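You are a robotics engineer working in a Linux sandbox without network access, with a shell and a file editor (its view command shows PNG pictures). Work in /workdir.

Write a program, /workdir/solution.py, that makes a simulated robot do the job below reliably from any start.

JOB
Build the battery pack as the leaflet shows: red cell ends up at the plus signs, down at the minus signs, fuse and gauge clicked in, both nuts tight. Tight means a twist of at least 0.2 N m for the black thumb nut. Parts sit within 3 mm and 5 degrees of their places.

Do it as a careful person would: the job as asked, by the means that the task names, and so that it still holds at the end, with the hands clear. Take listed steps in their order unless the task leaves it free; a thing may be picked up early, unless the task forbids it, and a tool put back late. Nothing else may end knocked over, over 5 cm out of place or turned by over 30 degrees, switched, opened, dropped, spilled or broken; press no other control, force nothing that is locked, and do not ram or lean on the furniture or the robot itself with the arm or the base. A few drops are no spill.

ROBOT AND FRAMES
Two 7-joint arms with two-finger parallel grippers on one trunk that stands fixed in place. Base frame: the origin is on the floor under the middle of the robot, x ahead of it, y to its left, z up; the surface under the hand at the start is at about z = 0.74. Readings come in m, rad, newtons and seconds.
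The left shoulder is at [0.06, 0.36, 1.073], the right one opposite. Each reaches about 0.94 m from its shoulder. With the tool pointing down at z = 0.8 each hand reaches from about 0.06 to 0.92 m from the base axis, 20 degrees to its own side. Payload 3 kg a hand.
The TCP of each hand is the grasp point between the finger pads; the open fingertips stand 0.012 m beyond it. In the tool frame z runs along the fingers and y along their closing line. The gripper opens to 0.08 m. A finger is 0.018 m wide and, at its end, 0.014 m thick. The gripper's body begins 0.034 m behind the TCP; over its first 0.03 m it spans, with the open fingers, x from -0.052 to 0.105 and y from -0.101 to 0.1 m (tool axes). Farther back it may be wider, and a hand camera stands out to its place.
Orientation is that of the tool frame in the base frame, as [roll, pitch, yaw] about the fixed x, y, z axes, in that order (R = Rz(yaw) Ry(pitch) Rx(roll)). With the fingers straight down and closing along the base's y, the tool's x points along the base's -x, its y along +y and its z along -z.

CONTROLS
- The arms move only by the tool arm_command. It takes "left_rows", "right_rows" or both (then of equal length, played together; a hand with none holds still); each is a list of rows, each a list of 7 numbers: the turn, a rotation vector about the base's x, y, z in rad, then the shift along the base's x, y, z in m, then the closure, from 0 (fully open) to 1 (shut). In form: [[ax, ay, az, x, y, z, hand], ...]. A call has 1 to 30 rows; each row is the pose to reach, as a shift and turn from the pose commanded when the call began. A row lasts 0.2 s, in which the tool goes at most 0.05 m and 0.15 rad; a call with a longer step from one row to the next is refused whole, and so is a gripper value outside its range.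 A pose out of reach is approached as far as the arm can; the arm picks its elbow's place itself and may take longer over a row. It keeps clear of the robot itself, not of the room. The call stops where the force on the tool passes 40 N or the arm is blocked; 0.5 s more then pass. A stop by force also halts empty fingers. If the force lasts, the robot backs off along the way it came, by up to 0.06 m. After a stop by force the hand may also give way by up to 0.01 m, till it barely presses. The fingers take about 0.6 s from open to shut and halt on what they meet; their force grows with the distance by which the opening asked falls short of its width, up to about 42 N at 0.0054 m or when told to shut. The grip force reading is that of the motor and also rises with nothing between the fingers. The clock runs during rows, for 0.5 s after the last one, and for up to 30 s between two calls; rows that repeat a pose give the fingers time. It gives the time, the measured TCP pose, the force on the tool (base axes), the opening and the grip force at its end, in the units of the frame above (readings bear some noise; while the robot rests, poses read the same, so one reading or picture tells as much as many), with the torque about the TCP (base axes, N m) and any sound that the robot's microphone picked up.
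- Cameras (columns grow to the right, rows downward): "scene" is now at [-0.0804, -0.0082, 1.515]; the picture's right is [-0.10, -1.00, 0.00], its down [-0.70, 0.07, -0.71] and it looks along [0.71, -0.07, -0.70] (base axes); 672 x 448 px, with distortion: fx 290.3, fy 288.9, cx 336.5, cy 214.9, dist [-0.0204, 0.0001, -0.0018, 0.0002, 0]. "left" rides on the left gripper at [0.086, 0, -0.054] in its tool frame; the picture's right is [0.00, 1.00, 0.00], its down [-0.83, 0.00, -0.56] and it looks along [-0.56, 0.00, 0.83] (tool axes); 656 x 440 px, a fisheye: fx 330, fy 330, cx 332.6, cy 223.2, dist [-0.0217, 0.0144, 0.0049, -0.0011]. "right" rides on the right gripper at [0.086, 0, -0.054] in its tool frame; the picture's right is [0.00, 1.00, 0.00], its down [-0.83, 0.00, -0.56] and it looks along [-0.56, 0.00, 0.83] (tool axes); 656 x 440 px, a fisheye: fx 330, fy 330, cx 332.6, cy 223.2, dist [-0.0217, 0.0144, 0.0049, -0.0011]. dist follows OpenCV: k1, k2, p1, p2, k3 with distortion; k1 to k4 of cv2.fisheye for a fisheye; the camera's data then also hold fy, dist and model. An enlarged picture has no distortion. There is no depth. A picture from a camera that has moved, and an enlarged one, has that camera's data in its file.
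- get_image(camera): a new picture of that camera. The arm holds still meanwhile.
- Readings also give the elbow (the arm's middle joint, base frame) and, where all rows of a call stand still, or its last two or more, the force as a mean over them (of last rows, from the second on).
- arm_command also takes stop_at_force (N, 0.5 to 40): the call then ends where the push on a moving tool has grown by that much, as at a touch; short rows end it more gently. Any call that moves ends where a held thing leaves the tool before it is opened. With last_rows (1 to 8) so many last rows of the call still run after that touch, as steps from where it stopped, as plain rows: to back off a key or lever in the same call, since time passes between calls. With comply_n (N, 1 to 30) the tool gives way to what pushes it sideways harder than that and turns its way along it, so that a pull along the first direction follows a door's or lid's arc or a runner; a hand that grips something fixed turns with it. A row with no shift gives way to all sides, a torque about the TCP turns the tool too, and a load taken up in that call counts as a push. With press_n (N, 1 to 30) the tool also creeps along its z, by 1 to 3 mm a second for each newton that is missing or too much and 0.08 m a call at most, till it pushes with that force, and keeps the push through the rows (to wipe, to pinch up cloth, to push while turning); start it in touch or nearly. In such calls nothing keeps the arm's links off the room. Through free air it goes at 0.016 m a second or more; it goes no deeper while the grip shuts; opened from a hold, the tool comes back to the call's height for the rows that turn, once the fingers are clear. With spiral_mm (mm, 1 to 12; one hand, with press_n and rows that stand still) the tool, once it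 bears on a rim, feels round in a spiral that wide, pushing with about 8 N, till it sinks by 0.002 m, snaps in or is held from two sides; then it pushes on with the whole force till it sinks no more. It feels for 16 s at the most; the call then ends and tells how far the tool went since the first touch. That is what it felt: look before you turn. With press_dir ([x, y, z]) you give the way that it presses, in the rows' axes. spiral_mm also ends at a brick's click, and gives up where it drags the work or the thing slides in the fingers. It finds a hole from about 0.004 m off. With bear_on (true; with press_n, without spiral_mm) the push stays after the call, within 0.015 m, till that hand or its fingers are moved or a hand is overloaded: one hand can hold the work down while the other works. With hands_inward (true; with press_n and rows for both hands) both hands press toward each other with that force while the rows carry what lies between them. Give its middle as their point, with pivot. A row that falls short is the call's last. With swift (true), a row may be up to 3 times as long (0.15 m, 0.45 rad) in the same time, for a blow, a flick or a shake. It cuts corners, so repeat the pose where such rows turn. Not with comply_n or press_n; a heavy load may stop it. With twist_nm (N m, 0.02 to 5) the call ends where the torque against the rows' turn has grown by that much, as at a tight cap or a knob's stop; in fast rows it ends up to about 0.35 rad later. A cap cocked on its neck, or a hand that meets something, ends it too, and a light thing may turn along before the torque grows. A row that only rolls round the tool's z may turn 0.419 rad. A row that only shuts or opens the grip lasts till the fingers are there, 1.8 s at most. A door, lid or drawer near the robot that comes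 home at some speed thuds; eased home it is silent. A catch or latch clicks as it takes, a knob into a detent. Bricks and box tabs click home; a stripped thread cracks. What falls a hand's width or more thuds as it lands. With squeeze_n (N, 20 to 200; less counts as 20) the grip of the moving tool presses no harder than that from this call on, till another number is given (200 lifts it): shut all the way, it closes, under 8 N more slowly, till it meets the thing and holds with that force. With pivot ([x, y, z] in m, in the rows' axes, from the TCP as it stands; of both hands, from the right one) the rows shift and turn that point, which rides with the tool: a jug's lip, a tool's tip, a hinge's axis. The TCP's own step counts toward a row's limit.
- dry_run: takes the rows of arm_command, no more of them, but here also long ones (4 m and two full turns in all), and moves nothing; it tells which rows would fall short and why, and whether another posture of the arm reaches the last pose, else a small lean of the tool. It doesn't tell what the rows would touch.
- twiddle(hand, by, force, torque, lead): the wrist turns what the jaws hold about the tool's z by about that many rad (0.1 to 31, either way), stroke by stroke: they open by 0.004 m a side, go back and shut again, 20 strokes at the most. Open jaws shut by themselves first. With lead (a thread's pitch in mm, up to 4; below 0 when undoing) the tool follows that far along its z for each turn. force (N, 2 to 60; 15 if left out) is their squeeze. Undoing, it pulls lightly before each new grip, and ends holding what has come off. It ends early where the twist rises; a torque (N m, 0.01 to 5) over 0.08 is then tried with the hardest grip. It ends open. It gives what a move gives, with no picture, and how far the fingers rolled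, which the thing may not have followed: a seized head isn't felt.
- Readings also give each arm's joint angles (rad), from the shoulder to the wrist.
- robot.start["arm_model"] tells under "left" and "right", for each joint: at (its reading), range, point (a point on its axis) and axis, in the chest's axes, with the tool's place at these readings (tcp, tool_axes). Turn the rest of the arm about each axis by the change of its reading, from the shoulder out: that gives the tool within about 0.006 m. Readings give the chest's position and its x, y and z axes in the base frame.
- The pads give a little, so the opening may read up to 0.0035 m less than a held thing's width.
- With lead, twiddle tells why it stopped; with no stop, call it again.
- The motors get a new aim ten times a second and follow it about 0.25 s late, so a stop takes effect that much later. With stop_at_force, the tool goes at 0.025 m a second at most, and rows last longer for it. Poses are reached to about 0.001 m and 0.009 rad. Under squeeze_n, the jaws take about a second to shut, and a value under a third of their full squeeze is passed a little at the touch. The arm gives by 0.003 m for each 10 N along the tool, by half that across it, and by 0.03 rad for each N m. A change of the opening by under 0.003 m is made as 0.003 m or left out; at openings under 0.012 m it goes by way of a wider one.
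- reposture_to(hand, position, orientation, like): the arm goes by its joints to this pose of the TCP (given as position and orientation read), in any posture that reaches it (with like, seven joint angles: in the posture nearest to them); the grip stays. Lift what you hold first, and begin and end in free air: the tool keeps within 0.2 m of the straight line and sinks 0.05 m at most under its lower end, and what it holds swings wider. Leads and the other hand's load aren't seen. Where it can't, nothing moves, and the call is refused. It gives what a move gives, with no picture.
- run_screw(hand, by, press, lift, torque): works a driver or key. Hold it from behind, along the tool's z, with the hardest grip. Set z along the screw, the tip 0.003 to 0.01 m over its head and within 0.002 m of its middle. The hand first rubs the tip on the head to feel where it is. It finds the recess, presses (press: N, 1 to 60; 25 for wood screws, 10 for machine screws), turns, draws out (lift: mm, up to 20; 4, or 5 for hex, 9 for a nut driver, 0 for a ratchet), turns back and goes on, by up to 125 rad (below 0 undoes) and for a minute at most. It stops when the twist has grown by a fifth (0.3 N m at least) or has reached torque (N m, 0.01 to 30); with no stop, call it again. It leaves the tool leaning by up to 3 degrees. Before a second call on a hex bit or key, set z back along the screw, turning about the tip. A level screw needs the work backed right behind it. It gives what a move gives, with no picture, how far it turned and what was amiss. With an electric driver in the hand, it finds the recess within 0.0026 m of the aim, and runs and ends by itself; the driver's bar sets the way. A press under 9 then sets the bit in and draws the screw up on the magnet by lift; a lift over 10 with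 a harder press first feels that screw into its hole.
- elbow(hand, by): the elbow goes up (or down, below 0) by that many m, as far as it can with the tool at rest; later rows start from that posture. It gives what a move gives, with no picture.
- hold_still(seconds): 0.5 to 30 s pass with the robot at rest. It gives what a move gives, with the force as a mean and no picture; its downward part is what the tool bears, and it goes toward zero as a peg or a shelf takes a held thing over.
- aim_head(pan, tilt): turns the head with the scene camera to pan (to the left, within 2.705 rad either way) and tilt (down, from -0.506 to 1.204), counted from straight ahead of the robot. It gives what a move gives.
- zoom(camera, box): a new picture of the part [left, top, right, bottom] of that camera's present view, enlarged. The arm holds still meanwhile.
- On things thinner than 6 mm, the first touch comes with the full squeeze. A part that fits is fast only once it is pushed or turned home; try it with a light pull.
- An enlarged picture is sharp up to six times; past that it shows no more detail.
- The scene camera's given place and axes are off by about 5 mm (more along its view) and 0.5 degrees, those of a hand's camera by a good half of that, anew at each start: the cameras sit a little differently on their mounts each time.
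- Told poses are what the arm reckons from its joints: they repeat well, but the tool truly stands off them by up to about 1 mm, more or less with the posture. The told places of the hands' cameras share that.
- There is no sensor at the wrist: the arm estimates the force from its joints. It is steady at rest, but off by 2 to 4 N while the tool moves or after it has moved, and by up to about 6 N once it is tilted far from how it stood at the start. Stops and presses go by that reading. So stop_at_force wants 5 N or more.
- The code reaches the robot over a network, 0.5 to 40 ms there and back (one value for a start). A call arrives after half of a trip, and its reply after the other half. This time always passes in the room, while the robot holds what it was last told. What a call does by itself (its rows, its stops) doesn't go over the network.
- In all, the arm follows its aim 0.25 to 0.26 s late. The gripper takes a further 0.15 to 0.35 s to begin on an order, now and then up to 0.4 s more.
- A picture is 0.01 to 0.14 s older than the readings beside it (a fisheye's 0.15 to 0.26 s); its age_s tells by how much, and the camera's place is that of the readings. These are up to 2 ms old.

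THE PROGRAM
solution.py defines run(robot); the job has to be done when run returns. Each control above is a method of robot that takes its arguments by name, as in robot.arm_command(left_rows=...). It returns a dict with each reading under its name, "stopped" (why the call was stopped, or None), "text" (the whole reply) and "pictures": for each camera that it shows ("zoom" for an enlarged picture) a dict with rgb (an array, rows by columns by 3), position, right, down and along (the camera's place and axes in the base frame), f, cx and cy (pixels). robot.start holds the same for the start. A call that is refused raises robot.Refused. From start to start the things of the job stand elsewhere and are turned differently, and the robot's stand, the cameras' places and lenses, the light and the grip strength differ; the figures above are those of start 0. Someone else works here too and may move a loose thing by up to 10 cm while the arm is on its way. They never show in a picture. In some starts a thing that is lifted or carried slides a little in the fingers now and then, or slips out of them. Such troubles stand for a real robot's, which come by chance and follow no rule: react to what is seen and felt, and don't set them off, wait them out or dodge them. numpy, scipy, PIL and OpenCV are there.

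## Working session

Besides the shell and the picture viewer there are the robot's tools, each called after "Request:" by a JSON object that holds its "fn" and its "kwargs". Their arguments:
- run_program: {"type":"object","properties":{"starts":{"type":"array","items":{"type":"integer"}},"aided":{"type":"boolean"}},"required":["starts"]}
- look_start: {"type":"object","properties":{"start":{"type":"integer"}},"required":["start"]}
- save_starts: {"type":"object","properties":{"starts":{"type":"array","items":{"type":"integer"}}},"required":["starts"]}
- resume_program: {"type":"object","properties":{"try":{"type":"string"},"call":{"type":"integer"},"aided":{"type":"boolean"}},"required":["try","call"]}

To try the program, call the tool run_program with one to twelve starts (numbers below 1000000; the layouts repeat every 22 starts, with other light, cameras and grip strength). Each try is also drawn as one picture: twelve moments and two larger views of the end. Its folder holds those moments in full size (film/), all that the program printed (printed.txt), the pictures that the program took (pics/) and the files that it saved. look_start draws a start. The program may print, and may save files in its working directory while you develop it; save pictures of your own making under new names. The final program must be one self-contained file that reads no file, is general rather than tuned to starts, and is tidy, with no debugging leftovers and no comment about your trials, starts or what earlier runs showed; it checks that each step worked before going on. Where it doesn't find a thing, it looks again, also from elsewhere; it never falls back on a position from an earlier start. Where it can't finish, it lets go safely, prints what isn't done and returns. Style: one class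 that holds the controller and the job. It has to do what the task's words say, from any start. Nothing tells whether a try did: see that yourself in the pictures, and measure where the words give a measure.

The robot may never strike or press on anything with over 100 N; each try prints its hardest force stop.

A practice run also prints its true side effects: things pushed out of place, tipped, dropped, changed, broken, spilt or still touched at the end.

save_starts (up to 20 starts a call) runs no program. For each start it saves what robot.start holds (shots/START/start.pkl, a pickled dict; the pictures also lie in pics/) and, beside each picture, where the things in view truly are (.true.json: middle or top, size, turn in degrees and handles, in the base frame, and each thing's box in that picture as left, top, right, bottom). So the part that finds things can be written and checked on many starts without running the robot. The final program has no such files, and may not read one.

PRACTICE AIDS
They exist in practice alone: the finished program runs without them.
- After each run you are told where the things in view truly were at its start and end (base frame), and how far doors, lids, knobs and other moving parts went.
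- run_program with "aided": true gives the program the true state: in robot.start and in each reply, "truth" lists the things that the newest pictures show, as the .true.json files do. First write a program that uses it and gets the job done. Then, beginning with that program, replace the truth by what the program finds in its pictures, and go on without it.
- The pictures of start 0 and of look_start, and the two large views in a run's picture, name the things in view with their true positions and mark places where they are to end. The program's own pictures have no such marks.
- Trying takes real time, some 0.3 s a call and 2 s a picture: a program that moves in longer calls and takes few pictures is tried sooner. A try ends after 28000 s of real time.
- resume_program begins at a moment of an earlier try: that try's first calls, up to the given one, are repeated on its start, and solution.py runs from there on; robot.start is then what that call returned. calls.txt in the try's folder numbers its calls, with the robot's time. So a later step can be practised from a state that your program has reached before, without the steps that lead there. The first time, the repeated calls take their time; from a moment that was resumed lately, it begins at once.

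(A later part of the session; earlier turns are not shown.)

Request:
{"fn": "run_program", "kwargs": {"starts": [55,56,57,58,59,60,61,62,63,64,65,91]}}

```text
start 55: the program ran to its end; ended at 1213 s after 670 calls; force stops 0; side effects: none; picture: runs/056_start55/film.png
truly, at the start (base frame, m): pack cell middle [0.6, 0.425, 0.78], turned 14.0 degrees; pack cell middle [0.65, 0.331, 0.78], turned -90.0 degrees; pack cell middle [0.65, 0.277, 0.78], turned -90.0 degrees; pack cell middle [0.595, 0.158, 0.78], turned 22.0 degrees; pack cell middle [0.712, 0.385, 0.78], turned -90.0 degrees; pack cell middle [0.712, 0.331, 0.78], turned -90.0 degrees; pack cell middle [0.712, 0.277, 0.78], turned -90.0 degrees; pack cell middle [0.712, 0.223, 0.78], turned -90.0 degrees; cell frame middle [0.784, 0.321, 0.758], turned 71.0 degrees; link plate middle [0.885, 0.228, 0.753], turned 3.0 degrees; link plate middle [0.751, 0.175, 0.753], turned -86.0 degrees; protection board middle [0.668, -0.192, 0.763], turned -70.0 degrees; pack hood middle [0.806, -0.311, 0.764], turned 7.0 degrees; pack fuse middle [0.888, -0.119, 0.751], turned 144.0 degrees; gauge module middle [0.741, -0.406, 0.746], turned 16.0 degrees; black thumb nut middle [0.768, -0.232, 0.756], turned 76.0 degrees
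truly, at the end (base frame, m): pack cell middle [0.788, 0.087, 0.786], turned -76.0 degrees; pack cell middle [0.788, 0.015, 0.786], turned -148.0 degrees; pack cell middle [0.764, 0.014, 0.786], turned -121.0 degrees; pack cell middle [0.764, 0.038, 0.786], turned 8.0 degrees; pack cell middle [0.764, 0.062, 0.786], turned -120.0 degrees; pack cell middle [0.763, 0.087, 0.786], turned 150.0 degrees; pack cell middle [0.788, 0.039, 0.786], turned -120.0 degrees; pack cell middle [0.787, 0.062, 0.786], turned -89.0 degrees; cell frame middle [0.775, 0.051, 0.818], turned 90.0 degrees; link plate middle [0.776, 0.075, 0.824], turned 90.0 degrees; link plate middle [0.776, 0.027, 0.824], turned -90.0 degrees; protection board middle [0.775, 0.05, 0.836], turned -89.0 degrees; pack hood middle [0.775, 0.051, 0.842], turned -89.0 degrees; pack fuse middle [0.765, 0.084, 0.842], turned 91.0 degrees; gauge module middle [0.765, 0.016, 0.843], turned -89.0 degrees; black thumb nut middle [0.776, -0.012, 0.866], turned 115.0 degrees
[669] The pack is built.
[670] real 1767 sim 1213 calls 670 room (0.091, 221) offset [ 1.1  0.  -0.7]

start 56: the program ran to its end; ended at 27 s after 15 calls; force stops 0; side effects: none; picture: runs/056_start56/film.png
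truly, at the start (base frame, m): pack cell middle [0.511, 0.357, 0.78], turned -113.0 degrees; pack cell middle [0.55, 0.281, 0.78], turned -90.0 degrees; pack cell middle [0.55, 0.227, 0.78], turned -90.0 degrees; pack cell middle [0.587, 0.136, 0.78], turned 131.0 degrees; pack cell middle [0.612, 0.335, 0.78], turned -90.0 degrees; pack cell middle [0.612, 0.281, 0.78], turned -90.0 degrees; pack cell middle [0.612, 0.227, 0.78], turned -90.0 degrees; pack cell middle [0.612, 0.173, 0.78], turned -90.0 degrees; cell frame middle [0.686, 0.262, 0.758], turned 103.0 degrees; link plate middle [0.543, 0.075, 0.753], turned -99.0 degrees; link plate middle [0.553, -0.056, 0.753], turned -123.0 degrees; protection board middle [0.555, -0.235, 0.763], turned -90.0 degrees; pack hood middle [0.773, -0.32, 0.764], turned 109.0 degrees; pack fuse middle [0.711, -0.16, 0.751], turned 125.0 degrees; gauge module middle [0.674, -0.242, 0.754], turned -152.0 degrees; black thumb nut middle [0.621, -0.303, 0.756], turned -69.0 degrees
truly, at the end (base frame, m): pack cell middle [0.511, 0.357, 0.78], turned -113.0 degrees; pack cell middle [0.55, 0.281, 0.78], turned -90.0 degrees; pack cell middle [0.55, 0.227, 0.78], turned -90.0 degrees; pack cell middle [0.587, 0.136, 0.78], turned 131.0 degrees; pack cell middle [0.612, 0.335, 0.78], turned -90.0 degrees; pack cell middle [0.612, 0.281, 0.78], turned -90.0 degrees; pack cell middle [0.612, 0.227, 0.78], turned -90.0 degrees; pack cell middle [0.612, 0.173, 0.78], turned -90.0 degrees; cell frame middle [0.686, 0.262, 0.758], turned 103.0 degrees; link plate middle [0.543, 0.075, 0.753], turned -99.0 degrees; link plate middle [0.553, -0.056, 0.753], turned -123.0 degrees; protection board middle [0.555, -0.235, 0.763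], turned -90.0 degrees; pack hood middle [0.773, -0.32, 0.764], turned 109.0 degrees; pack fuse middle [0.711, -0.16, 0.751], turned 125.0 degrees; gauge module middle [0.674, -0.242, 0.754], turned -152.0 degrees; black thumb nut middle [0.621, -0.303, 0.756], turned -69.0 degrees
[14] Stopped: the right camera does not show the holder. Not done: holder, cells with the red end up, cells with the red end down, frame, link plates, board, fuse, gauge, hood, thumb nuts.
[15] real 24 sim 26 calls 15 room (0.283, 4) offset [0. 0. 0.]

start 57: the program ran to its end; ended at 29 s after 16 calls; force stops 0; side effects: none; picture: runs/056_start57/film.png
truly, at the start (base frame, m): pack cell middle [0.606, 0.268, 0.78], turned 99.0 degrees; pack cell middle [0.6, 0.181, 0.78], turned -90.0 degrees; pack cell middle [0.6, 0.127, 0.78], turned -90.0 degrees; pack cell middle [0.564, 0.038, 0.78], turned -140.0 degrees; pack cell middle [0.662, 0.235, 0.78], turned -90.0 degrees; pack cell middle [0.687, 0.163, 0.78], turned 42.0 degrees; pack cell middle [0.662, 0.127, 0.78], turned -90.0 degrees; pack cell middle [0.662, 0.073, 0.78], turned -90.0 degrees; cell frame middle [0.772, 0.086, 0.758], turned 15.0 degrees; link plate middle [0.604, -0.023, 0.753], turned 55.0 degrees; link plate middle [0.806, -0.104, 0.753], turned 37.0 degrees; protection board middle [0.605, -0.335, 0.763], turned -90.0 degrees; pack hood middle [0.802, -0.327, 0.764], turned -90.0 degrees; pack fuse middle [0.66, -0.23, 0.751], turned 20.0 degrees; gauge module middle [0.708, -0.414, 0.754], turned -149.0 degrees; black thumb nut middle [0.658, -0.39, 0.756], turned -79.0 degrees
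truly, at the end (base frame, m): pack cell middle [0.606, 0.268, 0.78], turned 99.0 degrees; pack cell middle [0.6, 0.181, 0.78], turned -90.0 degrees; pack cell middle [0.6, 0.127, 0.78], turned -90.0 degrees; pack cell middle [0.564, 0.038, 0.78], turned -140.0 degrees; pack cell middle [0.662, 0.235, 0.78], turned -90.0 degrees; pack cell middle [0.687, 0.163, 0.78], turned 42.0 degrees; pack cell middle [0.662, 0.127, 0.78], turned -90.0 degrees; pack cell middle [0.662, 0.073, 0.78], turned -90.0 degrees; cell frame middle [0.772, 0.086, 0.758], turned 15.0 degrees; link plate middle [0.604, -0.023, 0.753], turned 55.0 degrees; link plate middle [0.806, -0.104, 0.753], turned 37.0 degrees; protection board middle [0.605, -0.335, 0.763], turned -90.0 degrees; pack hood middle [0.802, -0.327, 0.764], turned -90.0 degrees; pack fuse middle [0.66, -0.23, 0.751], turned 20.0 degrees; gauge module middle [0.708, -0.414, 0.754], turned -149.0 degrees; black thumb nut middle [0.658, -0.39, 0.756], turned -79.0 degrees
[13] Stopped: the right camera does not show the holder. Not done: holder, cells with the red end up, cells with the red end down, frame, link plates, board, fuse, gauge, hood, thumb nuts.
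[16] real 27 sim 29 calls 16 room (0.28, 4) offset [0. 0. 0.]

start 58: the program ran to its end; ended at 822 s after 437 calls; force stops 0; side effects: none; picture: runs/056_start58/film.png
truly, at the start (base frame, m): pack cell middle [0.546, 0.422, 0.78], turned -98.0 degrees; pack cell middle [0.6, 0.331, 0.78], turned -90.0 degrees; pack cell middle [0.6, 0.277, 0.78], turned -90.0 degrees; pack cell middle [0.576, 0.211, 0.78], turned 32.0 degrees; pack cell middle [0.662, 0.385, 0.78], turned -90.0 degrees; pack cell middle [0.662, 0.331, 0.78], turned -90.0 degrees; pack cell middle [0.662, 0.277, 0.78], turned -90.0 degrees; pack cell middle [0.662, 0.223, 0.78], turned -90.0 degrees; cell frame middle [0.756, 0.257, 0.758], turned 41.0 degrees; link plate middle [0.602, -0.017, 0.753], turned -66.0 degrees; link plate middle [0.811, 0.073, 0.753], turned 10.0 degrees; protection board middle [0.555, -0.202, 0.759], turned 121.0 degrees; pack hood middle [0.81, -0.27, 0.764], turned 125.0 degrees; pack fuse middle [0.853, -0.099, 0.751], turned 159.0 degrees; gauge module middle [0.611, -0.329, 0.754], turned -140.0 degrees; black thumb nut middle [0.688, -0.246, 0.756], turned -90.0 degrees
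truly, at the end (base frame, m): pack cell middle [0.713, 0.086, 0.786], turned 127.0 degrees; pack cell middle [0.737, 0.015, 0.786], turned -179.0 degrees; pack cell middle [0.713, 0.014, 0.786], turned -120.0 degrees; pack cell middle [0.713, 0.038, 0.786], turned 17.0 degrees; pack cell middle [0.737, 0.062, 0.786], turned -121.0 degrees; pack cell middle [0.737, 0.038, 0.786], turned -121.0 degrees; pack cell middle [0.737, 0.086, 0.786], turned -156.0 degrees; pack cell middle [0.713, 0.062, 0.786], turned -105.0 degrees; cell frame middle [0.725, 0.05, 0.818], turned 90.0 degrees; link plate middle [0.724, 0.027, 0.824], turned 0.0 degrees; link plate middle [0.781, 0.082, 0.756], turned 14.0 degrees; protection board middle [0.555, -0.202, 0.759], turned 121.0 degrees; pack hood middle [0.81, -0.27, 0.764], turned 125.0 degrees; pack fuse middle [0.853, -0.099, 0.751], turned 159.0 degrees; gauge module middle [0.611, -0.329, 0.754], turned -140.0 degrees; black thumb nut middle [0.688, -0.246, 0.756], turned -90.0 degrees
 0.1 yaw 104.9
[364]   now link [-31.7  55.1   0. ] tilt 0.1 yaw 103.9 missing []
[366] FORGET link [-31.7  55.1   0. ] tilt 0.1 yaw 103.9
[368]   now link [-32.1  56.9   0. ] tilt 0.1 yaw 105.2 missing []
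[370] FORGET link [-32.1  56.9   0. ] tilt 0.1 yaw 105.2
[372]   now link [-31.4  55.4   0. ] tilt 0.1 yaw 104.0 missing []
[374] FORGET link [-31.4  55.4   0. ] tilt 0.1 yaw 104.0
[376]   now link [-31.5  57.3   0. ] tilt 0.1 yaw 105.2 missing []
[378] FORGET link [-31.5  57.3   0. ] tilt 0.1 yaw 105.2
[380]   now link [-31.8  57.1   0. ] tilt 0.1 yaw 104.9 missing []
[382] FORGET link [-31.8  57.1   0. ] tilt 0.1 yaw 104.9
[384]   now link [-31.3  54.9   0. ] tilt 0.1 yaw 103.8 missing []
[386] FORGET link [-31.3  54.9   0. ] tilt 0.1 yaw 103.8
[388]   now link [-32.   57.1   0. ] tilt 0.1 yaw 105.2 missing []
[390] FORGET link [-32.   57.1   0. ] tilt 0.1 yaw 105.2
[392]   now link [-32.   56.7   0. ] tilt 0.1 yaw 105.1 missing []
[394] FORGET link [-32.   56.7   0. ] tilt 0.1 yaw 105.1
[396]   now link [-31.9  56.6   0. ] tilt 0.1 yaw 105.2 missing []
[398] FORGET link [-31.9  56.6   0. ] tilt 0.1 yaw 105.2
[400]   now link [-31.6  54.7   0. ] tilt 0.1 yaw 103.8 missing []
[402] FORGET link [-31.6  54.7   0. ] tilt 0.1 yaw 103.8
[404]   now link [-31.8  56.9   0. ] tilt 0.1 yaw 105.3 missing []
[406] FORGET link [-31.8  56.9   0. ] tilt 0.1 yaw 105.3
[408]   now link [-31.8  56.9   0. ] tilt 0.1 yaw 105.0 missing []
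[410] FORGET link [-31.8  56.9   0. ] tilt 0.1 yaw 105.0
[412]   now link [-32.2  56.9   0. ] tilt 0.1 yaw 104.9 missing []
[414] FORGET link [-32.2  56.9   0. ] tilt 0.1 yaw 104.9
[416]   now link [-31.6  55.4   0. ] tilt 0.1 yaw 104.0 missing []
[418] FORGET link [-31.6  55.4   0. ] tilt 0.1 yaw 104.0
[420]   now link [-31.9  56.8   0. ] tilt 0.1 yaw 105.1 missing []
[422] FORGET link [-31.9  56.8   0. ] tilt 0.1 yaw 105.1
[424]   now link [-31.6  54.7   0. ] tilt 0.1 yaw 103.8 missing []
[426] FORGET link [-31.6  54.7   0. ] tilt 0.1 yaw 103.8
[428]   now link [-31.8  56.8   0. ] tilt 0.1 yaw 105.0 missing []
[430] FORGET link [-31.8  56.8   0. ] tilt 0.1 yaw 105.0
[432]   now link [-32.2  56.8   0. ] tilt 0.1 yaw 105.0 missing []
[434] FORGET link [-32.2  56.8   0. ] tilt 0.1 yaw 105.0
[436]   now link [-31.9  57.    0. ] tilt 0.1 yaw 105.2 missing []
[436] Stopped: too many tries at the link plates. Not done: link plates, board, fuse, gauge, hood, thumb nuts.
[437] real 937 sim 822 calls 437 room (0.033, 176) offset [-0.3  0.1 -0. ]

start 59: the program ran to its end; ended at 1549 s after 794 calls; force stops 0; side effects: none; picture: runs/056_start59/film.png
truly, at the start (base frame, m): pack cell middle [0.565, 0.381, 0.78], turned -75.0 degrees; pack cell middle [0.6, 0.331, 0.78], turned -90.0 degrees; pack cell middle [0.6, 0.277, 0.78], turned -90.0 degrees; pack cell middle [0.562, 0.199, 0.78], turned 109.0 degrees; pack cell middle [0.662, 0.385, 0.78], turned -90.0 degrees; pack cell middle [0.662, 0.331, 0.78], turned -90.0 degrees; pack cell middle [0.697, 0.263, 0.78], turned 47.0 degrees; pack cell middle [0.662, 0.223, 0.78], turned -90.0 degrees; cell frame middle [0.8, 0.247, 0.758], turned 89.0 degrees; link plate middle [0.657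, 0.153, 0.753], turned 92.0 degrees; link plate middle [0.608, -0.065, 0.753], turned -88.0 degrees; protection board middle [0.591, -0.22, 0.763], turned -70.0 degrees; pack hood middle [0.828, -0.234, 0.764], turned 178.0 degrees; pack fuse middle [0.8, -0.151, 0.751], turned -63.0 degrees; gauge module middle [0.598, -0.316, 0.754], turned 9.0 degrees; black thumb nut middle [0.688, -0.246, 0.756], turned -90.0 degrees
truly, at the end (base frame, m): pack cell middle [0.738, 0.039, 0.786], turned -106.0 degrees; pack cell middle [0.737, 0.015, 0.786], turned 180.0 degrees; pack cell middle [0.714, 0.015, 0.786], turned -120.0 degrees; pack cell middle [0.713, 0.039, 0.786], turned 95.0 degrees; pack cell middle [0.737, 0.063, 0.786], turned -120.0 degrees; pack cell middle [0.737, 0.087, 0.786], turned -150.0 degrees; pack cell middle [0.714, 0.087, 0.786], turned -58.0 degrees; pack cell middle [0.713, 0.063, 0.786], turned -104.0 degrees; cell frame middle [0.725, 0.051, 0.818], turned 90.0 degrees; link plate middle [0.725, 0.075, 0.824], turned -180.0 degrees; link plate middle [0.725, 0.027, 0.824], turned -90.0 degrees; protection board middle [0.726, 0.051, 0.836], turned -90.0 degrees; pack hood middle [0.726, 0.051, 0.842], turned -90.0 degrees; pack fuse middle [0.716, 0.084, 0.842], turned 90.0 degrees; gauge module middle [0.715, 0.016, 0.842], turned -90.0 degrees; black thumb nut middle [0.726, -0.011, 0.866], turned -69.0 degrees
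[314] the gauge slipped out of the fingers
[318] FORGET gauge [ -19.5 -128.1  116.5] tilt 32.4 yaw -108.9
[373]   now gauge [-70.7 -90.5  12.9] tilt 0.0 yaw 40.6 missing []
[420] the gauge slipped out of the fingers
[424] FORGET gauge [-116.8  -32.6  117.1] tilt 0.8 yaw 24.3
[452]   now gauge [-169.9   -0.6   12.9] tilt 0.0 yaw -107.9 missing []
[474] FORGET gauge [ 144.5 -145.8   19.2] tilt 83.4 yaw -119.9
[480]   now gauge [ 145.6 -147.7    6.5] tilt 90.0 yaw -119.8 missing []
[793] The pack is built.
[794] real 1997 sim 1548 calls 794 room (0.067, 380) offset [ 2.4  0.7 -1.2]

start 60: the program ran to its end; ended at 1138 s after 617 calls; force stops 0; side effects: none; picture: runs/056_start60/film.png
truly, at the start (base frame, m): pack cell middle [0.53, 0.333, 0.78], turned 77.0 degrees; pack cell middle [0.55, 0.231, 0.78], turned -90.0 degrees; pack cell middle [0.55, 0.177, 0.78], turned -90.0 degrees; pack cell middle [0.508, 0.119, 0.78], turned 43.0 degrees; pack cell middle [0.612, 0.285, 0.78], turned -90.0 degrees; pack cell middle [0.612, 0.231, 0.78], turned -90.0 degrees; pack cell middle [0.588, 0.166, 0.78], turned 108.0 degrees; pack cell middle [0.612, 0.123, 0.78], turned -90.0 degrees; cell frame middle [0.722, 0.159, 0.758], turned -54.0 degrees; link plate middle [0.552, 0.045, 0.753], turned 128.0 degrees; link plate middle [0.58, -0.126, 0.753], turned -134.0 degrees; protection board middle [0.528, -0.304, 0.762], turned -89.0 degrees; pack hood middle [0.762, -0.338, 0.764], turned -163.0 degrees; pack fuse middle [0.668, -0.222, 0.751], turned 163.0 degrees; gauge module middle [0.553, -0.441, 0.752], turned 127.0 degrees; black thumb nut middle [0.602, -0.32, 0.756], turned 114.0 degrees
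truly, at the end (base frame, m): pack cell middle [0.663, -0.061, 0.786], turned 47.0 degrees; pack cell middle [0.688, -0.085, 0.786], turned -149.0 degrees; pack cell middle [0.663, -0.037, 0.786], turned -105.0 degrees; pack cell middle [0.687, -0.061, 0.786], turned 43.0 degrees; pack cell middle [0.664, -0.086, 0.786], turned -120.0 degrees; pack cell middle [0.664, -0.013, 0.786], turned 165.0 degrees; pack cell middle [0.688, -0.013, 0.786], turned 63.0 degrees; pack cell middle [0.688, -0.037, 0.786], turned -106.0 degrees; cell frame middle [0.676, -0.049, 0.818], turned -90.0 degrees; link plate middle [0.676, -0.073, 0.824], turned 90.0 degrees; link plate middle [0.676, -0.025, 0.824], turned -91.0 degrees; protection board middle [0.676, -0.05, 0.836], turned -90.0 degrees; pack hood middle [0.676, -0.049, 0.842], turned -90.0 degrees; pack fuse middle [0.666, -0.016, 0.842], turned 90.0 degrees; gauge module middle [0.665, -0.083, 0.842], turned -90.0 degrees; black thumb nut middle [0.676, 0.013, 0.866], turned 141.0 degrees
[616] The pack is built.
[617] real 1592 sim 1138 calls 617 room (0.092, 227) offset [0.3 1.3 0.2]

start 61: the program ran to its end; ended at 1281 s after 711 calls; force stops 0; side effects: none; picture: runs/056_start61/film.png
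truly, at the start (base frame, m): pack cell middle [0.599, 0.375, 0.78], turned 33.0 degrees; pack cell middle [0.65, 0.331, 0.78], turned -90.0 degrees; pack cell middle [0.65, 0.277, 0.78], turned -90.0 degrees; pack cell middle [0.669, 0.155, 0.78], turned 56.0 degrees; pack cell middle [0.712, 0.385, 0.78], turned -90.0 degrees; pack cell middle [0.712, 0.331, 0.78], turned -90.0 degrees; pack cell middle [0.712, 0.277, 0.78], turned -90.0 degrees; pack cell middle [0.712, 0.223, 0.78], turned -90.0 degrees; cell frame middle [0.819, 0.334, 0.758], turned 21.0 degrees; link plate middle [0.598, 0.01, 0.753], turned -97.0 degrees; link plate middle [0.69, 0.001, 0.753], turned -30.0 degrees; protection board middle [0.617, -0.195, 0.76], turned 145.0 degrees; pack hood middle [0.873, -0.238, 0.764], turned 159.0 degrees; pack fuse middle [0.817, -0.08, 0.751], turned -111.0 degrees; gauge module middle [0.67, -0.291, 0.754], turned -136.0 degrees; black thumb nut middle [0.738, -0.246, 0.756], turned -90.0 degrees
truly, at the end (base frame, m): pack cell middle [0.764, 0.038, 0.786], turned 3.0 degrees; pack cell middle [0.788, 0.014, 0.786], turned -149.0 degrees; pack cell middle [0.764, 0.014, 0.786], turned -123.0 degrees; pack cell middle [0.788, 0.086, 0.786], turned -4.0 degrees; pack cell middle [0.764, 0.062, 0.786], turned -123.0 degrees; pack cell middle [0.764, 0.086, 0.786], turned 152.0 degrees; pack cell middle [0.788, 0.038, 0.786], turned -120.0 degrees; pack cell middle [0.788, 0.062, 0.786], turned -90.0 degrees; cell frame middle [0.776, 0.05, 0.818], turned -90.0 degrees; link plate middle [0.776, 0.075, 0.824], turned -90.0 degrees; link plate middle [0.777, 0.026, 0.824], turned 0.0 degrees; protection board middle [0.776, 0.05, 0.836], turned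 -90.0 degrees; pack hood middle [0.776, 0.05, 0.842], turned -90.0 degrees; pack fuse middle [0.766, 0.084, 0.842], turned 90.0 degrees; gauge module middle [0.765, 0.016, 0.842], turned -90.0 degrees; black thumb nut middle [0.775, 0.112, 0.866], turned 176.0 degrees
[209] the cell slipped out of the fingers
[213] FORGET cell [-279.2  -63.4  107.8] tilt 0.1 yaw -0.7
[215]   now cell [-281.2  -63.1   32.5] tilt 0.0 yaw 90.0 missing []
[451] the hood slipped out of the fingers
[455] FORGET hood [263.6  83.7  85.3] tilt 2.4 yaw -102.5
[457]   now hood [277.4  95.1   0. ] tilt 0.0 yaw -114.8 missing []
[710] The pack is built.
[711] real 1900 sim 1281 calls 711 room (0.015, 73) offset [-1.   0.8 -0.1]

start 62: the program ran to its end; ended at 671 s after 352 calls; force stops 0; side effects: none; picture: runs/056_start62/film.png
truly, at the start (base frame, m): pack cell middle [0.607, 0.31, 0.78], turned 102.0 degrees; pack cell middle [0.65, 0.231, 0.78], turned -90.0 degrees; pack cell middle [0.65, 0.177, 0.78], turned -90.0 degrees; pack cell middle [0.676, 0.059, 0.78], turned 65.0 degrees; pack cell middle [0.712, 0.285, 0.78], turned -90.0 degrees; pack cell middle [0.712, 0.231, 0.78], turned -90.0 degrees; pack cell middle [0.788, 0.213, 0.78], turned 12.0 degrees; pack cell middle [0.712, 0.123, 0.78], turned -90.0 degrees; cell frame middle [0.858, 0.212, 0.758], turned -98.0 degrees; link plate middle [0.613, -0.167, 0.753], turned 8.0 degrees; link plate middle [0.856, 0.015, 0.753], turned -137.0 degrees; protection board middle [0.636, -0.344, 0.762], turned -161.0 degrees; pack hood middle [0.828, -0.285, 0.764], turned -90.0 degrees; pack fuse middle [0.77, -0.185, 0.751], turned -38.0 degrees; gauge module middle [0.77, -0.497, 0.746], turned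 147.0 degrees; black thumb nut middle [0.743, -0.354, 0.756], turned 46.0 degrees
truly, at the end (base frame, m): pack cell middle [0.786, -0.015, 0.786], turned 87.0 degrees; pack cell middle [0.763, -0.087, 0.786], turned -123.0 degrees; pack cell middle [0.763, -0.038, 0.786], turned -105.0 degrees; pack cell middle [0.762, -0.063, 0.786], turned 51.0 degrees; pack cell middle [1.092, 0.516, 0.749], turned -153.0 degrees; pack cell middle [0.787, -0.062, 0.786], turned -121.0 degrees; pack cell middle [0.763, -0.015, 0.786], turned -100.0 degrees; pack cell middle [0.787, -0.038, 0.786], turned -90.0 degrees; cell frame middle [0.858, 0.212, 0.758], turned -98.0 degrees; link plate middle [0.613, -0.167, 0.753], turned 8.0 degrees; link plate middle [0.624, -0.031, 0.753], turned 120.0 degrees; protection board middle [0.636, -0.344, 0.762], turned -161.0 degrees; pack hood middle [0.828, -0.285, 0.764], turned -90.0 degrees; pack fuse middle [0.77, -0.185, 0.751], turned -38.0 degrees; gauge module middle [0.77, -0.497, 0.746], turned 147.0 degrees; black thumb nut middle [0.743, -0.354, 0.756], turned 46.0 degrees
[213] the cell slipped out of the fingers
[217] FORGET cell [-322.5  -58.9  108.9] tilt 0.6 yaw 87.9
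[351]   now gauge [449.5  -7.2  -1.3] tilt 90.0 yaw -123.3 missing ['cell']
[351] Stopped: there is no way to fit the cells with the red end down. Not done: cells with the red end down, frame, link plates, board, fuse, gauge, hood, thumb nuts.
[352] real 776 sim 670 calls 352 room (0.048, 77) offset [0.  1.3 0. ]

start 63: the program ran to its end; ended at 1249 s after 682 calls; force stops 0; side effects: none; picture: runs/056_start63/film.png
truly, at the start (base frame, m): pack cell middle [0.625, 0.19, 0.772], turned 113.0 degrees; pack cell middle [0.7, 0.181, 0.78], turned -90.0 degrees; pack cell middle [0.7, 0.127, 0.78], turned -90.0 degrees; pack cell middle [0.664, 0.025, 0.78], turned -145.0 degrees; pack cell middle [0.762, 0.235, 0.78], turned -90.0 degrees; pack cell middle [0.762, 0.181, 0.78], turned -90.0 degrees; pack cell middle [0.762, 0.127, 0.78], turned -90.0 degrees; pack cell middle [0.762, 0.073, 0.78], turned -90.0 degrees; cell frame middle [0.86, 0.198, 0.758], turned -19.0 degrees; link plate middle [0.797, -0.214, 0.753], turned 96.0 degrees; link plate middle [0.681, -0.048, 0.753], turned -39.0 degrees; protection board middle [0.705, -0.335, 0.763], turned -90.0 degrees; pack hood middle [0.932, -0.391, 0.764], turned 160.0 degrees; pack fuse middle [0.906, -0.284, 0.751], turned -145.0 degrees; gauge module middle [0.729, -0.502, 0.75], turned 35.0 degrees; black thumb nut middle [0.741, -0.436, 0.756], turned 75.0 degrees
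truly, at the end (base frame, m): pack cell middle [0.814, -0.111, 0.786], turned 123.0 degrees; pack cell middle [0.814, -0.136, 0.786], turned -165.0 degrees; pack cell middle [0.814, -0.088, 0.786], turned -90.0 degrees; pack cell middle [0.814, -0.063, 0.786], turned -130.0 degrees; pack cell middle [0.838, -0.135, 0.786], turned -104.0 degrees; pack cell middle [0.837, -0.064, 0.786], turned -76.0 degrees; pack cell middle [0.837, -0.112, 0.786], turned -168.0 degrees; pack cell middle [0.837, -0.087, 0.786], turned -89.0 degrees; cell frame middle [0.826, -0.099, 0.818], turned -90.0 degrees; link plate middle [0.826, -0.075, 0.824], turned 89.0 degrees; link plate middle [0.826, -0.123, 0.824], turned 3.0 degrees; protection board middle [0.826, -0.1, 0.836], turned -90.0 degrees; pack hood middle [0.826, -0.1, 0.842], turned -90.0 degrees; pack fuse middle [0.816, -0.066, 0.842], turned 90.0 degrees; gauge module middle [0.815, -0.134, 0.842], turned -90.0 degrees; black thumb nut middle [0.825, -0.038, 0.866], turned 121.0 degrees
[348] FORGET gauge [ -92.3 -125.    18.1] tilt 82.7 yaw 120.2
[354]   now gauge [ -93.7 -125.9    6.5] tilt 90.0 yaw 120.2 missing []
[681] The pack is built.
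[682] real 1783 sim 1249 calls 682 room (0.079, 281) offset [-0.4  1.4  0.3]

start 64: the program ran to its end; ended at 1153 s after 631 calls; force stops 0; side effects: none; picture: runs/056_start64/film.png
truly, at the start (base frame, m): pack cell middle [0.6, 0.335, 0.78], turned -90.0 degrees; pack cell middle [0.6, 0.281, 0.78], turned -90.0 degrees; pack cell middle [0.6, 0.227, 0.78], turned -90.0 degrees; pack cell middle [0.6, 0.173, 0.78], turned -90.0 degrees; pack cell middle [0.662, 0.335, 0.78], turned -90.0 degrees; pack cell middle [0.688, 0.286, 0.78], turned -164.0 degrees; pack cell middle [0.662, 0.227, 0.78], turned -90.0 degrees; pack cell middle [0.662, 0.173, 0.78], turned -90.0 degrees; cell frame middle [0.801, 0.3, 0.758], turned 3.0 degrees; link plate middle [0.839, 0.117, 0.753], turned -1.0 degrees; link plate middle [0.621, 0.013, 0.753], turned -116.0 degrees; protection board middle [0.587, -0.359, 0.755], turned -126.0 degrees; pack hood middle [0.778, -0.235, 0.764], turned -90.0 degrees; pack fuse middle [0.615, -0.212, 0.751], turned -78.0 degrees; gauge module middle [0.778, -0.343, 0.754], turned 85.0 degrees; black thumb nut middle [0.847, -0.279, 0.756], turned 69.0 degrees
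truly, at the end (base frame, m): pack cell middle [0.738, -0.012, 0.786], turned -121.0 degrees; pack cell middle [0.714, -0.036, 0.786], turned -121.0 degrees; pack cell middle [0.738, 0.012, 0.786], turned -105.0 degrees; pack cell middle [0.714, -0.012, 0.786], turned -102.0 degrees; pack cell middle [0.738, -0.036, 0.786], turned -180.0 degrees; pack cell middle [0.714, 0.036, 0.786], turned 78.0 degrees; pack cell middle [0.738, 0.036, 0.786], turned -135.0 degrees; pack cell middle [0.714, 0.012, 0.786], turned -102.0 degrees; cell frame middle [0.726, 0.0, 0.818], turned -90.0 degrees; link plate middle [0.727, 0.024, 0.824], turned 90.0 degrees; link plate middle [0.726, -0.024, 0.824], turned 179.0 degrees; protection board middle [0.726, 0.0, 0.836], turned -90.0 degrees; pack hood middle [0.726, 0.0, 0.842], turned -90.0 degrees; pack fuse middle [0.717, 0.034, 0.842], turned 90.0 degrees; gauge module middle [0.715, -0.034, 0.842], turned -90.0 degrees; black thumb nut middle [0.726, 0.062, 0.866], turned 125.0 degrees
[630] The pack is built.
[631] real 1701 sim 1153 calls 631 room (0.036, 187) offset [-0.6 -0.4  0.2]

start 65: the program ran to its end; ended at 1182 s after 640 calls; force stops 0; side effects: none; picture: runs/056_start65/film.png
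truly, at the start (base frame, m): pack cell middle [0.577, 0.382, 0.78], turned 140.0 degrees; pack cell middle [0.55, 0.331, 0.78], turned -90.0 degrees; pack cell middle [0.55, 0.277, 0.78], turned -90.0 degrees; pack cell middle [0.516, 0.214, 0.78], turned 65.0 degrees; pack cell middle [0.612, 0.385, 0.78], turned -90.0 degrees; pack cell middle [0.692, 0.33, 0.78], turned 75.0 degrees; pack cell middle [0.612, 0.277, 0.78], turned -90.0 degrees; pack cell middle [0.612, 0.223, 0.78], turned -90.0 degrees; cell frame middle [0.722, 0.262, 0.758], turned -178.0 degrees; link plate middle [0.576, 0.151, 0.753], turned -14.0 degrees; link plate middle [0.588, -0.07, 0.753], turned 74.0 degrees; protection board middle [0.53, -0.252, 0.762], turned -112.0 degrees; pack hood middle [0.744, -0.288, 0.764], turned -156.0 degrees; pack fuse middle [0.687, -0.129, 0.751], turned 175.0 degrees; gauge module middle [0.638, -0.182, 0.76], turned -90.0 degrees; black thumb nut middle [0.638, -0.246, 0.756], turned -90.0 degrees
truly, at the end (base frame, m): pack cell middle [0.663, 0.087, 0.786], turned 35.0 degrees; pack cell middle [0.686, 0.015, 0.786], turned -30.0 degrees; pack cell middle [0.663, 0.015, 0.786], turned -121.0 degrees; pack cell middle [0.663, 0.039, 0.786], turned 50.0 degrees; pack cell middle [0.687, 0.063, 0.786], turned -120.0 degrees; pack cell middle [0.687, 0.039, 0.786], turned 45.0 degrees; pack cell middle [0.687, 0.087, 0.786], turned -150.0 degrees; pack cell middle [0.663, 0.063, 0.786], turned -105.0 degrees; cell frame middle [0.675, 0.051, 0.818], turned 90.0 degrees; link plate middle [0.675, 0.028, 0.824], turned -90.0 degrees; link plate middle [0.675, 0.076, 0.824], turned 90.0 degrees; protection board middle [0.675, 0.05, 0.836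], turned -90.0 degrees; pack hood middle [0.675, 0.051, 0.842], turned -90.0 degrees; pack fuse middle [0.665, 0.084, 0.842], turned 90.0 degrees; gauge module middle [0.664, 0.016, 0.843], turned -90.0 degrees; black thumb nut middle [0.675, 0.113, 0.866], turned -56.0 degrees
[639] The pack is built.
[640] real 1603 sim 1181 calls 640 room (0.11, 297) offset [ 0.1  0.5 -0.1]

start 91: the program ran to its end; ended at 1186 s after 652 calls; force stops 0; side effects: none; picture: runs/056_start91/film.png
truly, at the start (base frame, m): pack cell middle [0.522, 0.277, 0.78], turned -146.0 degrees; pack cell middle [0.55, 0.181, 0.78], turned -90.0 degrees; pack cell middle [0.55, 0.127, 0.78], turned -90.0 degrees; pack cell middle [0.516, 0.003, 0.78], turned 99.0 degrees; pack cell middle [0.612, 0.235, 0.78], turned -90.0 degrees; pack cell middle [0.612, 0.181, 0.78], turned -90.0 degrees; pack cell middle [0.647, 0.151, 0.78], turned -114.0 degrees; pack cell middle [0.612, 0.073, 0.78], turned -90.0 degrees; cell frame middle [0.786, 0.169, 0.758], turned -175.0 degrees; link plate middle [0.685, 0.064, 0.753], turned 125.0 degrees; link plate middle [0.541, -0.22, 0.753], turned 106.0 degrees; protection board middle [0.544, -0.401, 0.762], turned 81.0 degrees; pack hood middle [0.728, -0.335, 0.764], turned -90.0 degrees; pack fuse middle [0.6, -0.287, 0.751], turned -169.0 degrees; gauge module middle [0.603, -0.48, 0.754], turned -76.0 degrees; black thumb nut middle [0.72, -0.441, 0.756], turned -146.0 degrees
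truly, at the end (base frame, m): pack cell middle [0.663, -0.064, 0.786], turned -147.0 degrees; pack cell middle [0.687, -0.136, 0.786], turned -105.0 degrees; pack cell middle [0.664, -0.088, 0.786], turned -102.0 degrees; pack cell middle [0.688, -0.064, 0.786], turned 71.0 degrees; pack cell middle [0.688, -0.088, 0.786], turned -105.0 degrees; pack cell middle [0.688, -0.112, 0.786], turned -121.0 degrees; pack cell middle [0.663, -0.112, 0.786], turned -144.0 degrees; pack cell middle [0.663, -0.136, 0.786], turned -120.0 degrees; cell frame middle [0.676, -0.1, 0.818], turned -90.0 degrees; link plate middle [0.676, -0.123, 0.824], turned 88.0 degrees; link plate middle [0.676, -0.075, 0.824], turned 180.0 degrees; protection board middle [0.675, -0.099, 0.836], turned -90.0 degrees; pack hood middle [0.675, -0.1, 0.842], turned -90.0 degrees; pack fuse middle [0.666, -0.066, 0.842], turned 90.0 degrees; gauge module middle [0.664, -0.133, 0.843], turned -90.0 degrees; black thumb nut middle [0.676, -0.038, 0.866], turned -100.0 degrees
[651] The pack is built.
[652] real 1742 sim 1185 calls 652 room (0.086, 283) offset [-0.3  0.7 -0.2]
```

```bash
cd /workdir; cat runs/056_start56/log.txt | cut -c1-250; cat runs/056_start57/log.txt | cut -c1-250; cut -c1-150 runs/056_start56/calls.txt; ls runs/056_start56/pics runs/056_start57/pics; cat src/d_vision.py; cat off.py
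```

```text
[7 13s]   elbow right 0.88 [-0.1  0.5  0.5  1.9 -0.   0.6 -0.9] tool moved 0.53
PRINT Stopped: the right camera does not show the holder. Not done: holder, cells with the red end up, cells with the red end down, frame, link plates, board, fuse, gauge, hood, thumb nuts.
[15 27s] STATE 15 end
PRINT real 24 sim 26 calls 15 room (0.283, 4) offset [0. 0. 0.]
[7 14s]   elbow right 0.48 [-0.   0.5  0.3  1.8  0.2  0.7 -1.2] tool moved 0.17
PRINT Stopped: the right camera does not show the holder. Not done: holder, cells with the red end up, cells with the red end down, frame, link plates, board, fuse, gauge, hood, thumb nuts.
[15 28s]   elbow right 0.48 [ 0.1 -0.5 -0.3  2.7 -0.2  1.  -0. ] tool moved 0.73
[16 29s] STATE 16 end
PRINT real 27 sim 29 calls 16 room (0.28, 4) offset [0. 0. 0.]
1 3.6 s arm_command
2 5.6 s arm_command
3 5.7 s zoom
4 8.3 s arm_command
5 8.4 s zoom
6 11.9 s arm_command
7 12.9 s elbow
8 14.0 s arm_command
9 14.0 s zoom
10 16.7 s arm_command
11 16.8 s zoom
12 22.0 s arm_command
13 23.1 s arm_command
14 23.1 s zoom
15 26.9 s arm_command
runs/056_start56/pics:
000_left.json
000_left.png
000_right.json
000_right.png
000_scene.json
000_scene.png
004_zoom.json
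004_zoom.png
006_zoom.json
006_zoom.png
011_zoom.json
011_zoom.png
013_zoom.json
013_zoom.png
017_zoom.json
017_zoom.png

runs/056_start57/pics:
000_left.json
000_left.png
000_right.json
000_right.png
000_scene.json
000_scene.png
004_zoom.json
004_zoom.png
006_zoom.json
006_zoom.png
011_zoom.json
011_zoom.png
013_zoom.json
013_zoom.png
016_zoom.json
016_zoom.png
    # ------------------------------------------------------------ fitting models to pictures

    @staticmethod
    def pixels(view, points):
        local = carry(inverse(view["pose"]), points)
        return local[..., :2] / np.maximum(local[..., 2:], 1e-3) * view["f"] + view["centre"]

    @staticmethod
    def crossings(planes, eye, points):
        """Where the rays from the eye (0) through the points (1) enter and leave a convex solid."""
        slope = (points - eye) @ planes[:, :3].T
        reach = -(planes[:, :3] @ eye + planes[:, 3] + 0.06 * MM) / np.where(abs(slope) < 1e-12, 1e-12, slope)
        return (np.where(slope <= -1e-12, reach, -np.inf).max(1),
                np.where(slope > -1e-12, reach, np.inf).min(1))

    def outline(self, model, place, view, others=(), least=0.0):
        """The model's edge samples that the view shows, with their pixels, normals and colour mixes.

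        Details narrower than least, or than a few pixels, are left out."""
        eye = carry(inverse(place), view["pose"][:3, 3])
        scale = view["f"] / np.linalg.norm(eye)
        sight = unit(eye - model["point"])
        one, two = (sight * model["face1"]).sum(1), (sight * model["face2"]).sum(1)
        on_rim = (one * two <= 0) & (model["rim"] >= 0)
        mix = np.where(on_rim, model["rim"], np.where(np.minimum(one, two) > 0.2, model["crease"], -1))
        index = np.flatnonzero((mix >= 0) & (model["girth"] > max(least, 3 / scale)))
        points, mix, shown = model["point"][index], mix[index], np.ones(len(index), bool)
        for planes in model["planes"]:
            enter, leave = self.crossings(planes, eye, points)
            shown &= (enter >= leave) | (enter >= 1) | (leave <= 0)
            mix[(enter < leave) & (enter >= 1) & on_rim[index]] = ANY
        world, own = carry(place, points), shown.copy()
        for other, where in [*others, *view["screens"]]:
            back = inverse(where)
            for planes in other["planes"]:
                enter, leave = self.crossings(planes, carry(back, view["pose"][:3, 3]), carry(back, world))
                shown &= (enter >= leave) | (enter >= 0.99) | (leave <= 0)
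        pixel = self.pixels(view, world)
        along = self.pixels(view, carry(place, points + MM * model["tangent"][index])) - pixel
        outward = self.pixels(view, carry(place, points + 0.1 * MM * unit(model["out"][index]))) - pixel
        normal = unit(along[:, ::-1] * [1, -1])
        normal *= np.sign((normal * outward).sum(1))[:, None]
        shown &= ((pixel > 3) & (pixel < np.array(view["log"].shape[1::-1]) - 4)).all(1)
        weight = model["weight"][index] * np.minimum(1, np.linalg.norm(along, axis=1) / (scale * MM)) ** 2
        return dict(point=points[shown], pixel=pixel[shown], normal=normal[shown], mix=mix[shown],
                    weight=weight[shown], scale=scale, seen=weight[shown].sum() / (weight[own].sum() + 1e-9))

    @staticmethod
    def seek_edges(view, line, reach):
        """Adds to each sample the three best edges within reach pixels along its normal."""
        steps = np.arange(-int(reach) - 3, int(reach) + 4)
        along = line["normal"][:, ::-1] * [1, -1]
        profile = 0
        for aside in (-1.5, 0, 1.5):
            at = ((line["pixel"] + aside * along)[:, None] + steps[:, None] * line["normal"][:, None])
            at = at.astype(np.float32)
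            profile = profile + cv2.remap(view["log"], at[..., 0], at[..., 1], cv2.INTER_LINEAR,
                                          borderMode=cv2.BORDER_REPLICATE) / 3
        fall = -ndimage.gaussian_filter1d(profile, 1.0, axis=1, order=1, mode="nearest")
        plain = np.linalg.norm(ndimage.gaussian_filter1d(np.exp(profile), 1.0, axis=1, order=1, mode="nearest"),
                               axis=2)
        strength = np.where((line["mix"] == ANY)[:, None], 0.6 * np.linalg.norm(fall, axis=2),
                            np.einsum("nsc,nc->ns", fall, MIXES[line["mix"]]))
        peak = np.zeros_like(strength)
        peak[:, 2:-2] = np.where((strength >= ndimage.maximum_filter1d(strength, 3, axis=1))
                                 & (strength > 0.02), strength, 0)[:, 2:-2]
        rows = np.arange(len(peak))[:, None]
        best = np.argsort(-peak, axis=1)[:, :3]
        value = peak[rows, best]
        best = np.clip(best, 2, len(steps) - 3)
        best += np.argmax([plain[rows, best + k] for k in (-1, 0, 1)], axis=0) - 1
        before, here, after = (plain[rows, best + k] for k in (-1, 0, 1))
        offset = np.clip(0.5 * (after - before) / np.maximum(2 * here - before - after, 1e-6), -1, 1)
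        line["found"] = np.where(value > 0.25 * value[:, :1], steps[best] + offset, np.inf)
        line["trust"] = np.minimum(1, value / 0.06)

    def adjust(self, scene, spread, reaches, start=None):
        """Finds the numbers for which the (model, place, view, others) of scene(numbers) match their pictures.

        spread tells how far each number may be from zero, reaches how far edges are sought in each round.
        Returns the numbers and the share of the expected edges that was found."""
        numbers = np.zeros(len(spread)) if start is None else np.array(start, float)
        share = 0.0
        for reach in reaches:
            lines = [self.outline(*sight, least=0.7 * reach) for sight in scene(numbers)]
            used = [k for k, line in enumerate(lines) if len(line["point"]) > 3]
            if not used:
                return numbers, 0.0
            for k, sight in enumerate(scene(numbers)):
                if k in used:
                    self.seek_edges(sight[2], lines[k], max(2.5, max(reach, 0.35 * MM) * lines[k]["scale"]))
            found, trust, weight = (np.concatenate([lines[k][name] for k in used])
                                    for name in ("found", "trust", "weight"))
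            scale = np.concatenate([np.full(len(lines[k]["point"]), lines[k]["scale"]) for k in used])

            def offsets(values):
                sights = scene(values)
                return np.concatenate([((self.pixels(sights[k][2], carry(sights[k][1], lines[k]["point"]))
                                         - lines[k]["pixel"]) * lines[k]["normal"]).sum(1) for k in used])

            origin = numbers
            slopes = np.stack([offsets(origin + 1e-5 * axis) / 1e-5 for axis in np.eye(len(spread))], 1)
            rows = np.arange(len(found))
            for tightness in (1.2, 1.0, 0.8, 0.6, 0.5):
                limit = np.maximum(1.6, tightness * reach * scale)
                misses = np.clip(found - (slopes @ (numbers - origin))[:, None], -1e3, 1e3)
                votes = trust * np.maximum(0, 1 - (misses / limit[:, None]) ** 2) ** 2
                choice = votes.argmax(1)
                miss, vote = misses[rows, choice], votes[rows, choice]
                weighted = slopes.T * (vote * weight / (0.6 * limit) ** 2)
                numbers = numbers + np.linalg.solve(weighted @ slopes + np.diag(1 / np.square(spread)),
                                                    weighted @ miss - numbers / np.square(spread))
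            votes = trust * np.maximum(0, 1 - (misses / np.maximum(limit, 0.35 * MM * scale)[:, None]) ** 2) ** 2
            share = votes.max(1) @ weight / weight.sum()
        return numbers, share

    def fit(self, model, place, views, others=(), spread=(8, 8, 2, 3, 3, 10), reach=3, about=None, finest=0.3):
        """Refines a model's place from pictures; spread is in mm and degrees, reach in mm.

        Returns the place with the share of the model's edges that was found."""
        reaches = [r * MM for r in (6, 4, 3, 2, 1.4, 1, 0.6, 0.4, 0.3) if finest <= r <= reach]
        change, share = self.adjust(
            lambda values: [(model, nudged(place, values, about), view, others) for view in views],
            spreads(spread), reaches)
        return nudged(place, change, about), share

    def search(self, model, rest, view, spots, yaws, blur, others=()):
        """Scores a model at each spot by the picture's edges; returns the scores and the best place at each."""
        scale = view["f"] / np.linalg.norm(spots.mean(0) - view["pose"][:3, 3])
        sigma = max(0.8, blur * scale)
        smooth = cv2.GaussianBlur(view["log"], (0, 0), sigma)
        slopes = np.stack([cv2.Sobel(smooth, cv2.CV_32F, *axis) for axis in ((1, 0), (0, 1))], 2) * sigma / 8
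        size = np.array(smooth.shape[1::-1])
        scores, places = np.zeros(len(spots)), pose(spots)
        tiles = np.unique((spots[:, :2] - spots[:, :2].min(0)) // 0.07, axis=0, return_inverse=True)[1].ravel()
        for tile in range(tiles.max() + 1):
            index = np.flatnonzero(tiles == tile)
            middle = spots[index].mean(0)
            for turned in spun(yaws) @ rest:
                line = self.outline(model, shifted(turned, middle), view, others, 2 * blur)
                if line["weight"].sum() < 6:
                    continue
                total = np.cumsum(line["weight"])
                some = np.searchsorted(total, np.linspace(0, total[-1], 91)[:-1] + 1e-6)
                pixel = self.pixels(view, spots[index, None] + carry(turned, line["point"][some]))
                column, row = np.clip(pixel + 0.5, 0, size - 1).astype(int).transpose(2, 0, 1)
                fall = -np.einsum("snkc,nk->snc", slopes[row, column], line["normal"][some])
                strength = np.where(line["mix"][some] == ANY, 0.4 * np.linalg.norm(fall, axis=2),
                                    np.einsum("snc,nc->sn", fall, MIXES[line["mix"][some]]))
                score = np.tanh(strength / 0.12).mean(1)
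                better = score > scores[index]
                scores[index[better]] = score[better]
                places[index[better], :3, :3] = turned[:3, :3]
        return scores, places

import pickle,json,glob,time,sys
from PIL import Image
from lg import sheet
exec(''.join(open(f).read() for f in sorted(glob.glob('/workdir/src/[a-y]_*.py'))))
np.set_printoptions(precision=2,suppress=True,linewidth=170)
class R0: start=pickle.load(open('/workdir/shots/0/start.pkl','rb'))
b=PackBuilder(R0)
def loadrun(d):
    d=glob.glob('/workdir/runs/*'+d)[0] if not d.startswith('/') else d
    D=pickle.load(open(d+'/dump.pkl','rb'));D['dir']=d
    D['pics']=[(f[:-4]+'png',json.load(open(f))) for f in sorted(glob.glob(d+'/pics/*_zoom.json'))]
    return D
def getview(D,v):
    if isinstance(v,int): v=min(D['views'],key=lambda w:abs(w['number']-v))
    f=min(D['pics'],key=lambda p:np.linalg.norm(p[1]['position']-v['told'][:3,3])*1e3+abs(p[1]['f']-v['f'])+abs(p[1]['cx']-v['centre'][0])+abs(p[1]['cy']-v['centre'][1])+100*abs(p[1].get('age_s',0)-v.get('age',0)))[0]
    rgb=np.array(Image.open(f).convert('RGB'))
    fingers=[(b.finger,v['tool']@side@pose(Y*v['width']/2)) for side in spun([0,180])]
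    return dict(v,rgb=rgb,log=np.log(rgb.astype(np.float32)+12),screens=fingers+[(b.palm,v['tool'])])
def overlay(view,items,s=1,crop=True,text=''):
    im=cv2.resize((255*(view['rgb']/255.)**.75).astype(np.uint8),None,fx=s,fy=s,interpolation=cv2.INTER_CUBIC);U=[]
    for m,p,*o in items:
        l=b.outline(b.models[m] if isinstance(m,str) else m,p,view,*o)
        if len(l['point'])==0: continue
        b.seek_edges(view,l,2.5);U.append(l['pixel'])
        for u,f in zip(l['pixel'],l['found']):
            cv2.circle(im,tuple(np.round(((u+.5)*s-.5)*16).astype(int)),14,(0,255,0) if abs(f).min()<1.2 else (255,0,255),-1,cv2.LINE_AA,4)
    if crop and U:
        U=np.vstack(U)*s;c=(U.min(0)+U.max(0))/2;h=(U.max(0)-U.min(0)).max()/2+25
        im=cv2.getRectSubPix(im,(int(2*h),int(2*h)),tuple(map(float,c)))
    if text: cv2.putText(im,text,(4,int(im.shape[0]*.06)),0,im.shape[0]/600,(255,255,0),1+im.shape[0]//500)
    return im
def show(p): return f"{p[:3,3]*1e3} {turn_of(p)/DEG}"

def recal(D):
    """redo the calibration offline; returns the survey views"""
    b.holder=D['holder'];b.skew={h:pose() for h in b.SIDES};b.leaflet=(b.models['foam'],pose());out=[]
    for hand in('right','left'):
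        it=iter([v for v in D['views'][1:] if v['hand']==hand and 'tag' not in v][:4])
        def lf(*a):
            v=getview(D,next(it));v['pose']=v['told'];return v
        b.look_from=lf;b.calibrate(hand);out.append(f"{hand} {show(b.holder)} skew {show(b.skew[hand])}")
    V=[getview(D,v) for v in D['views'] if 'tag' in v]
    for v in V: v['pose']=v['told']@b.skew[v['hand']]
    return V,out
```

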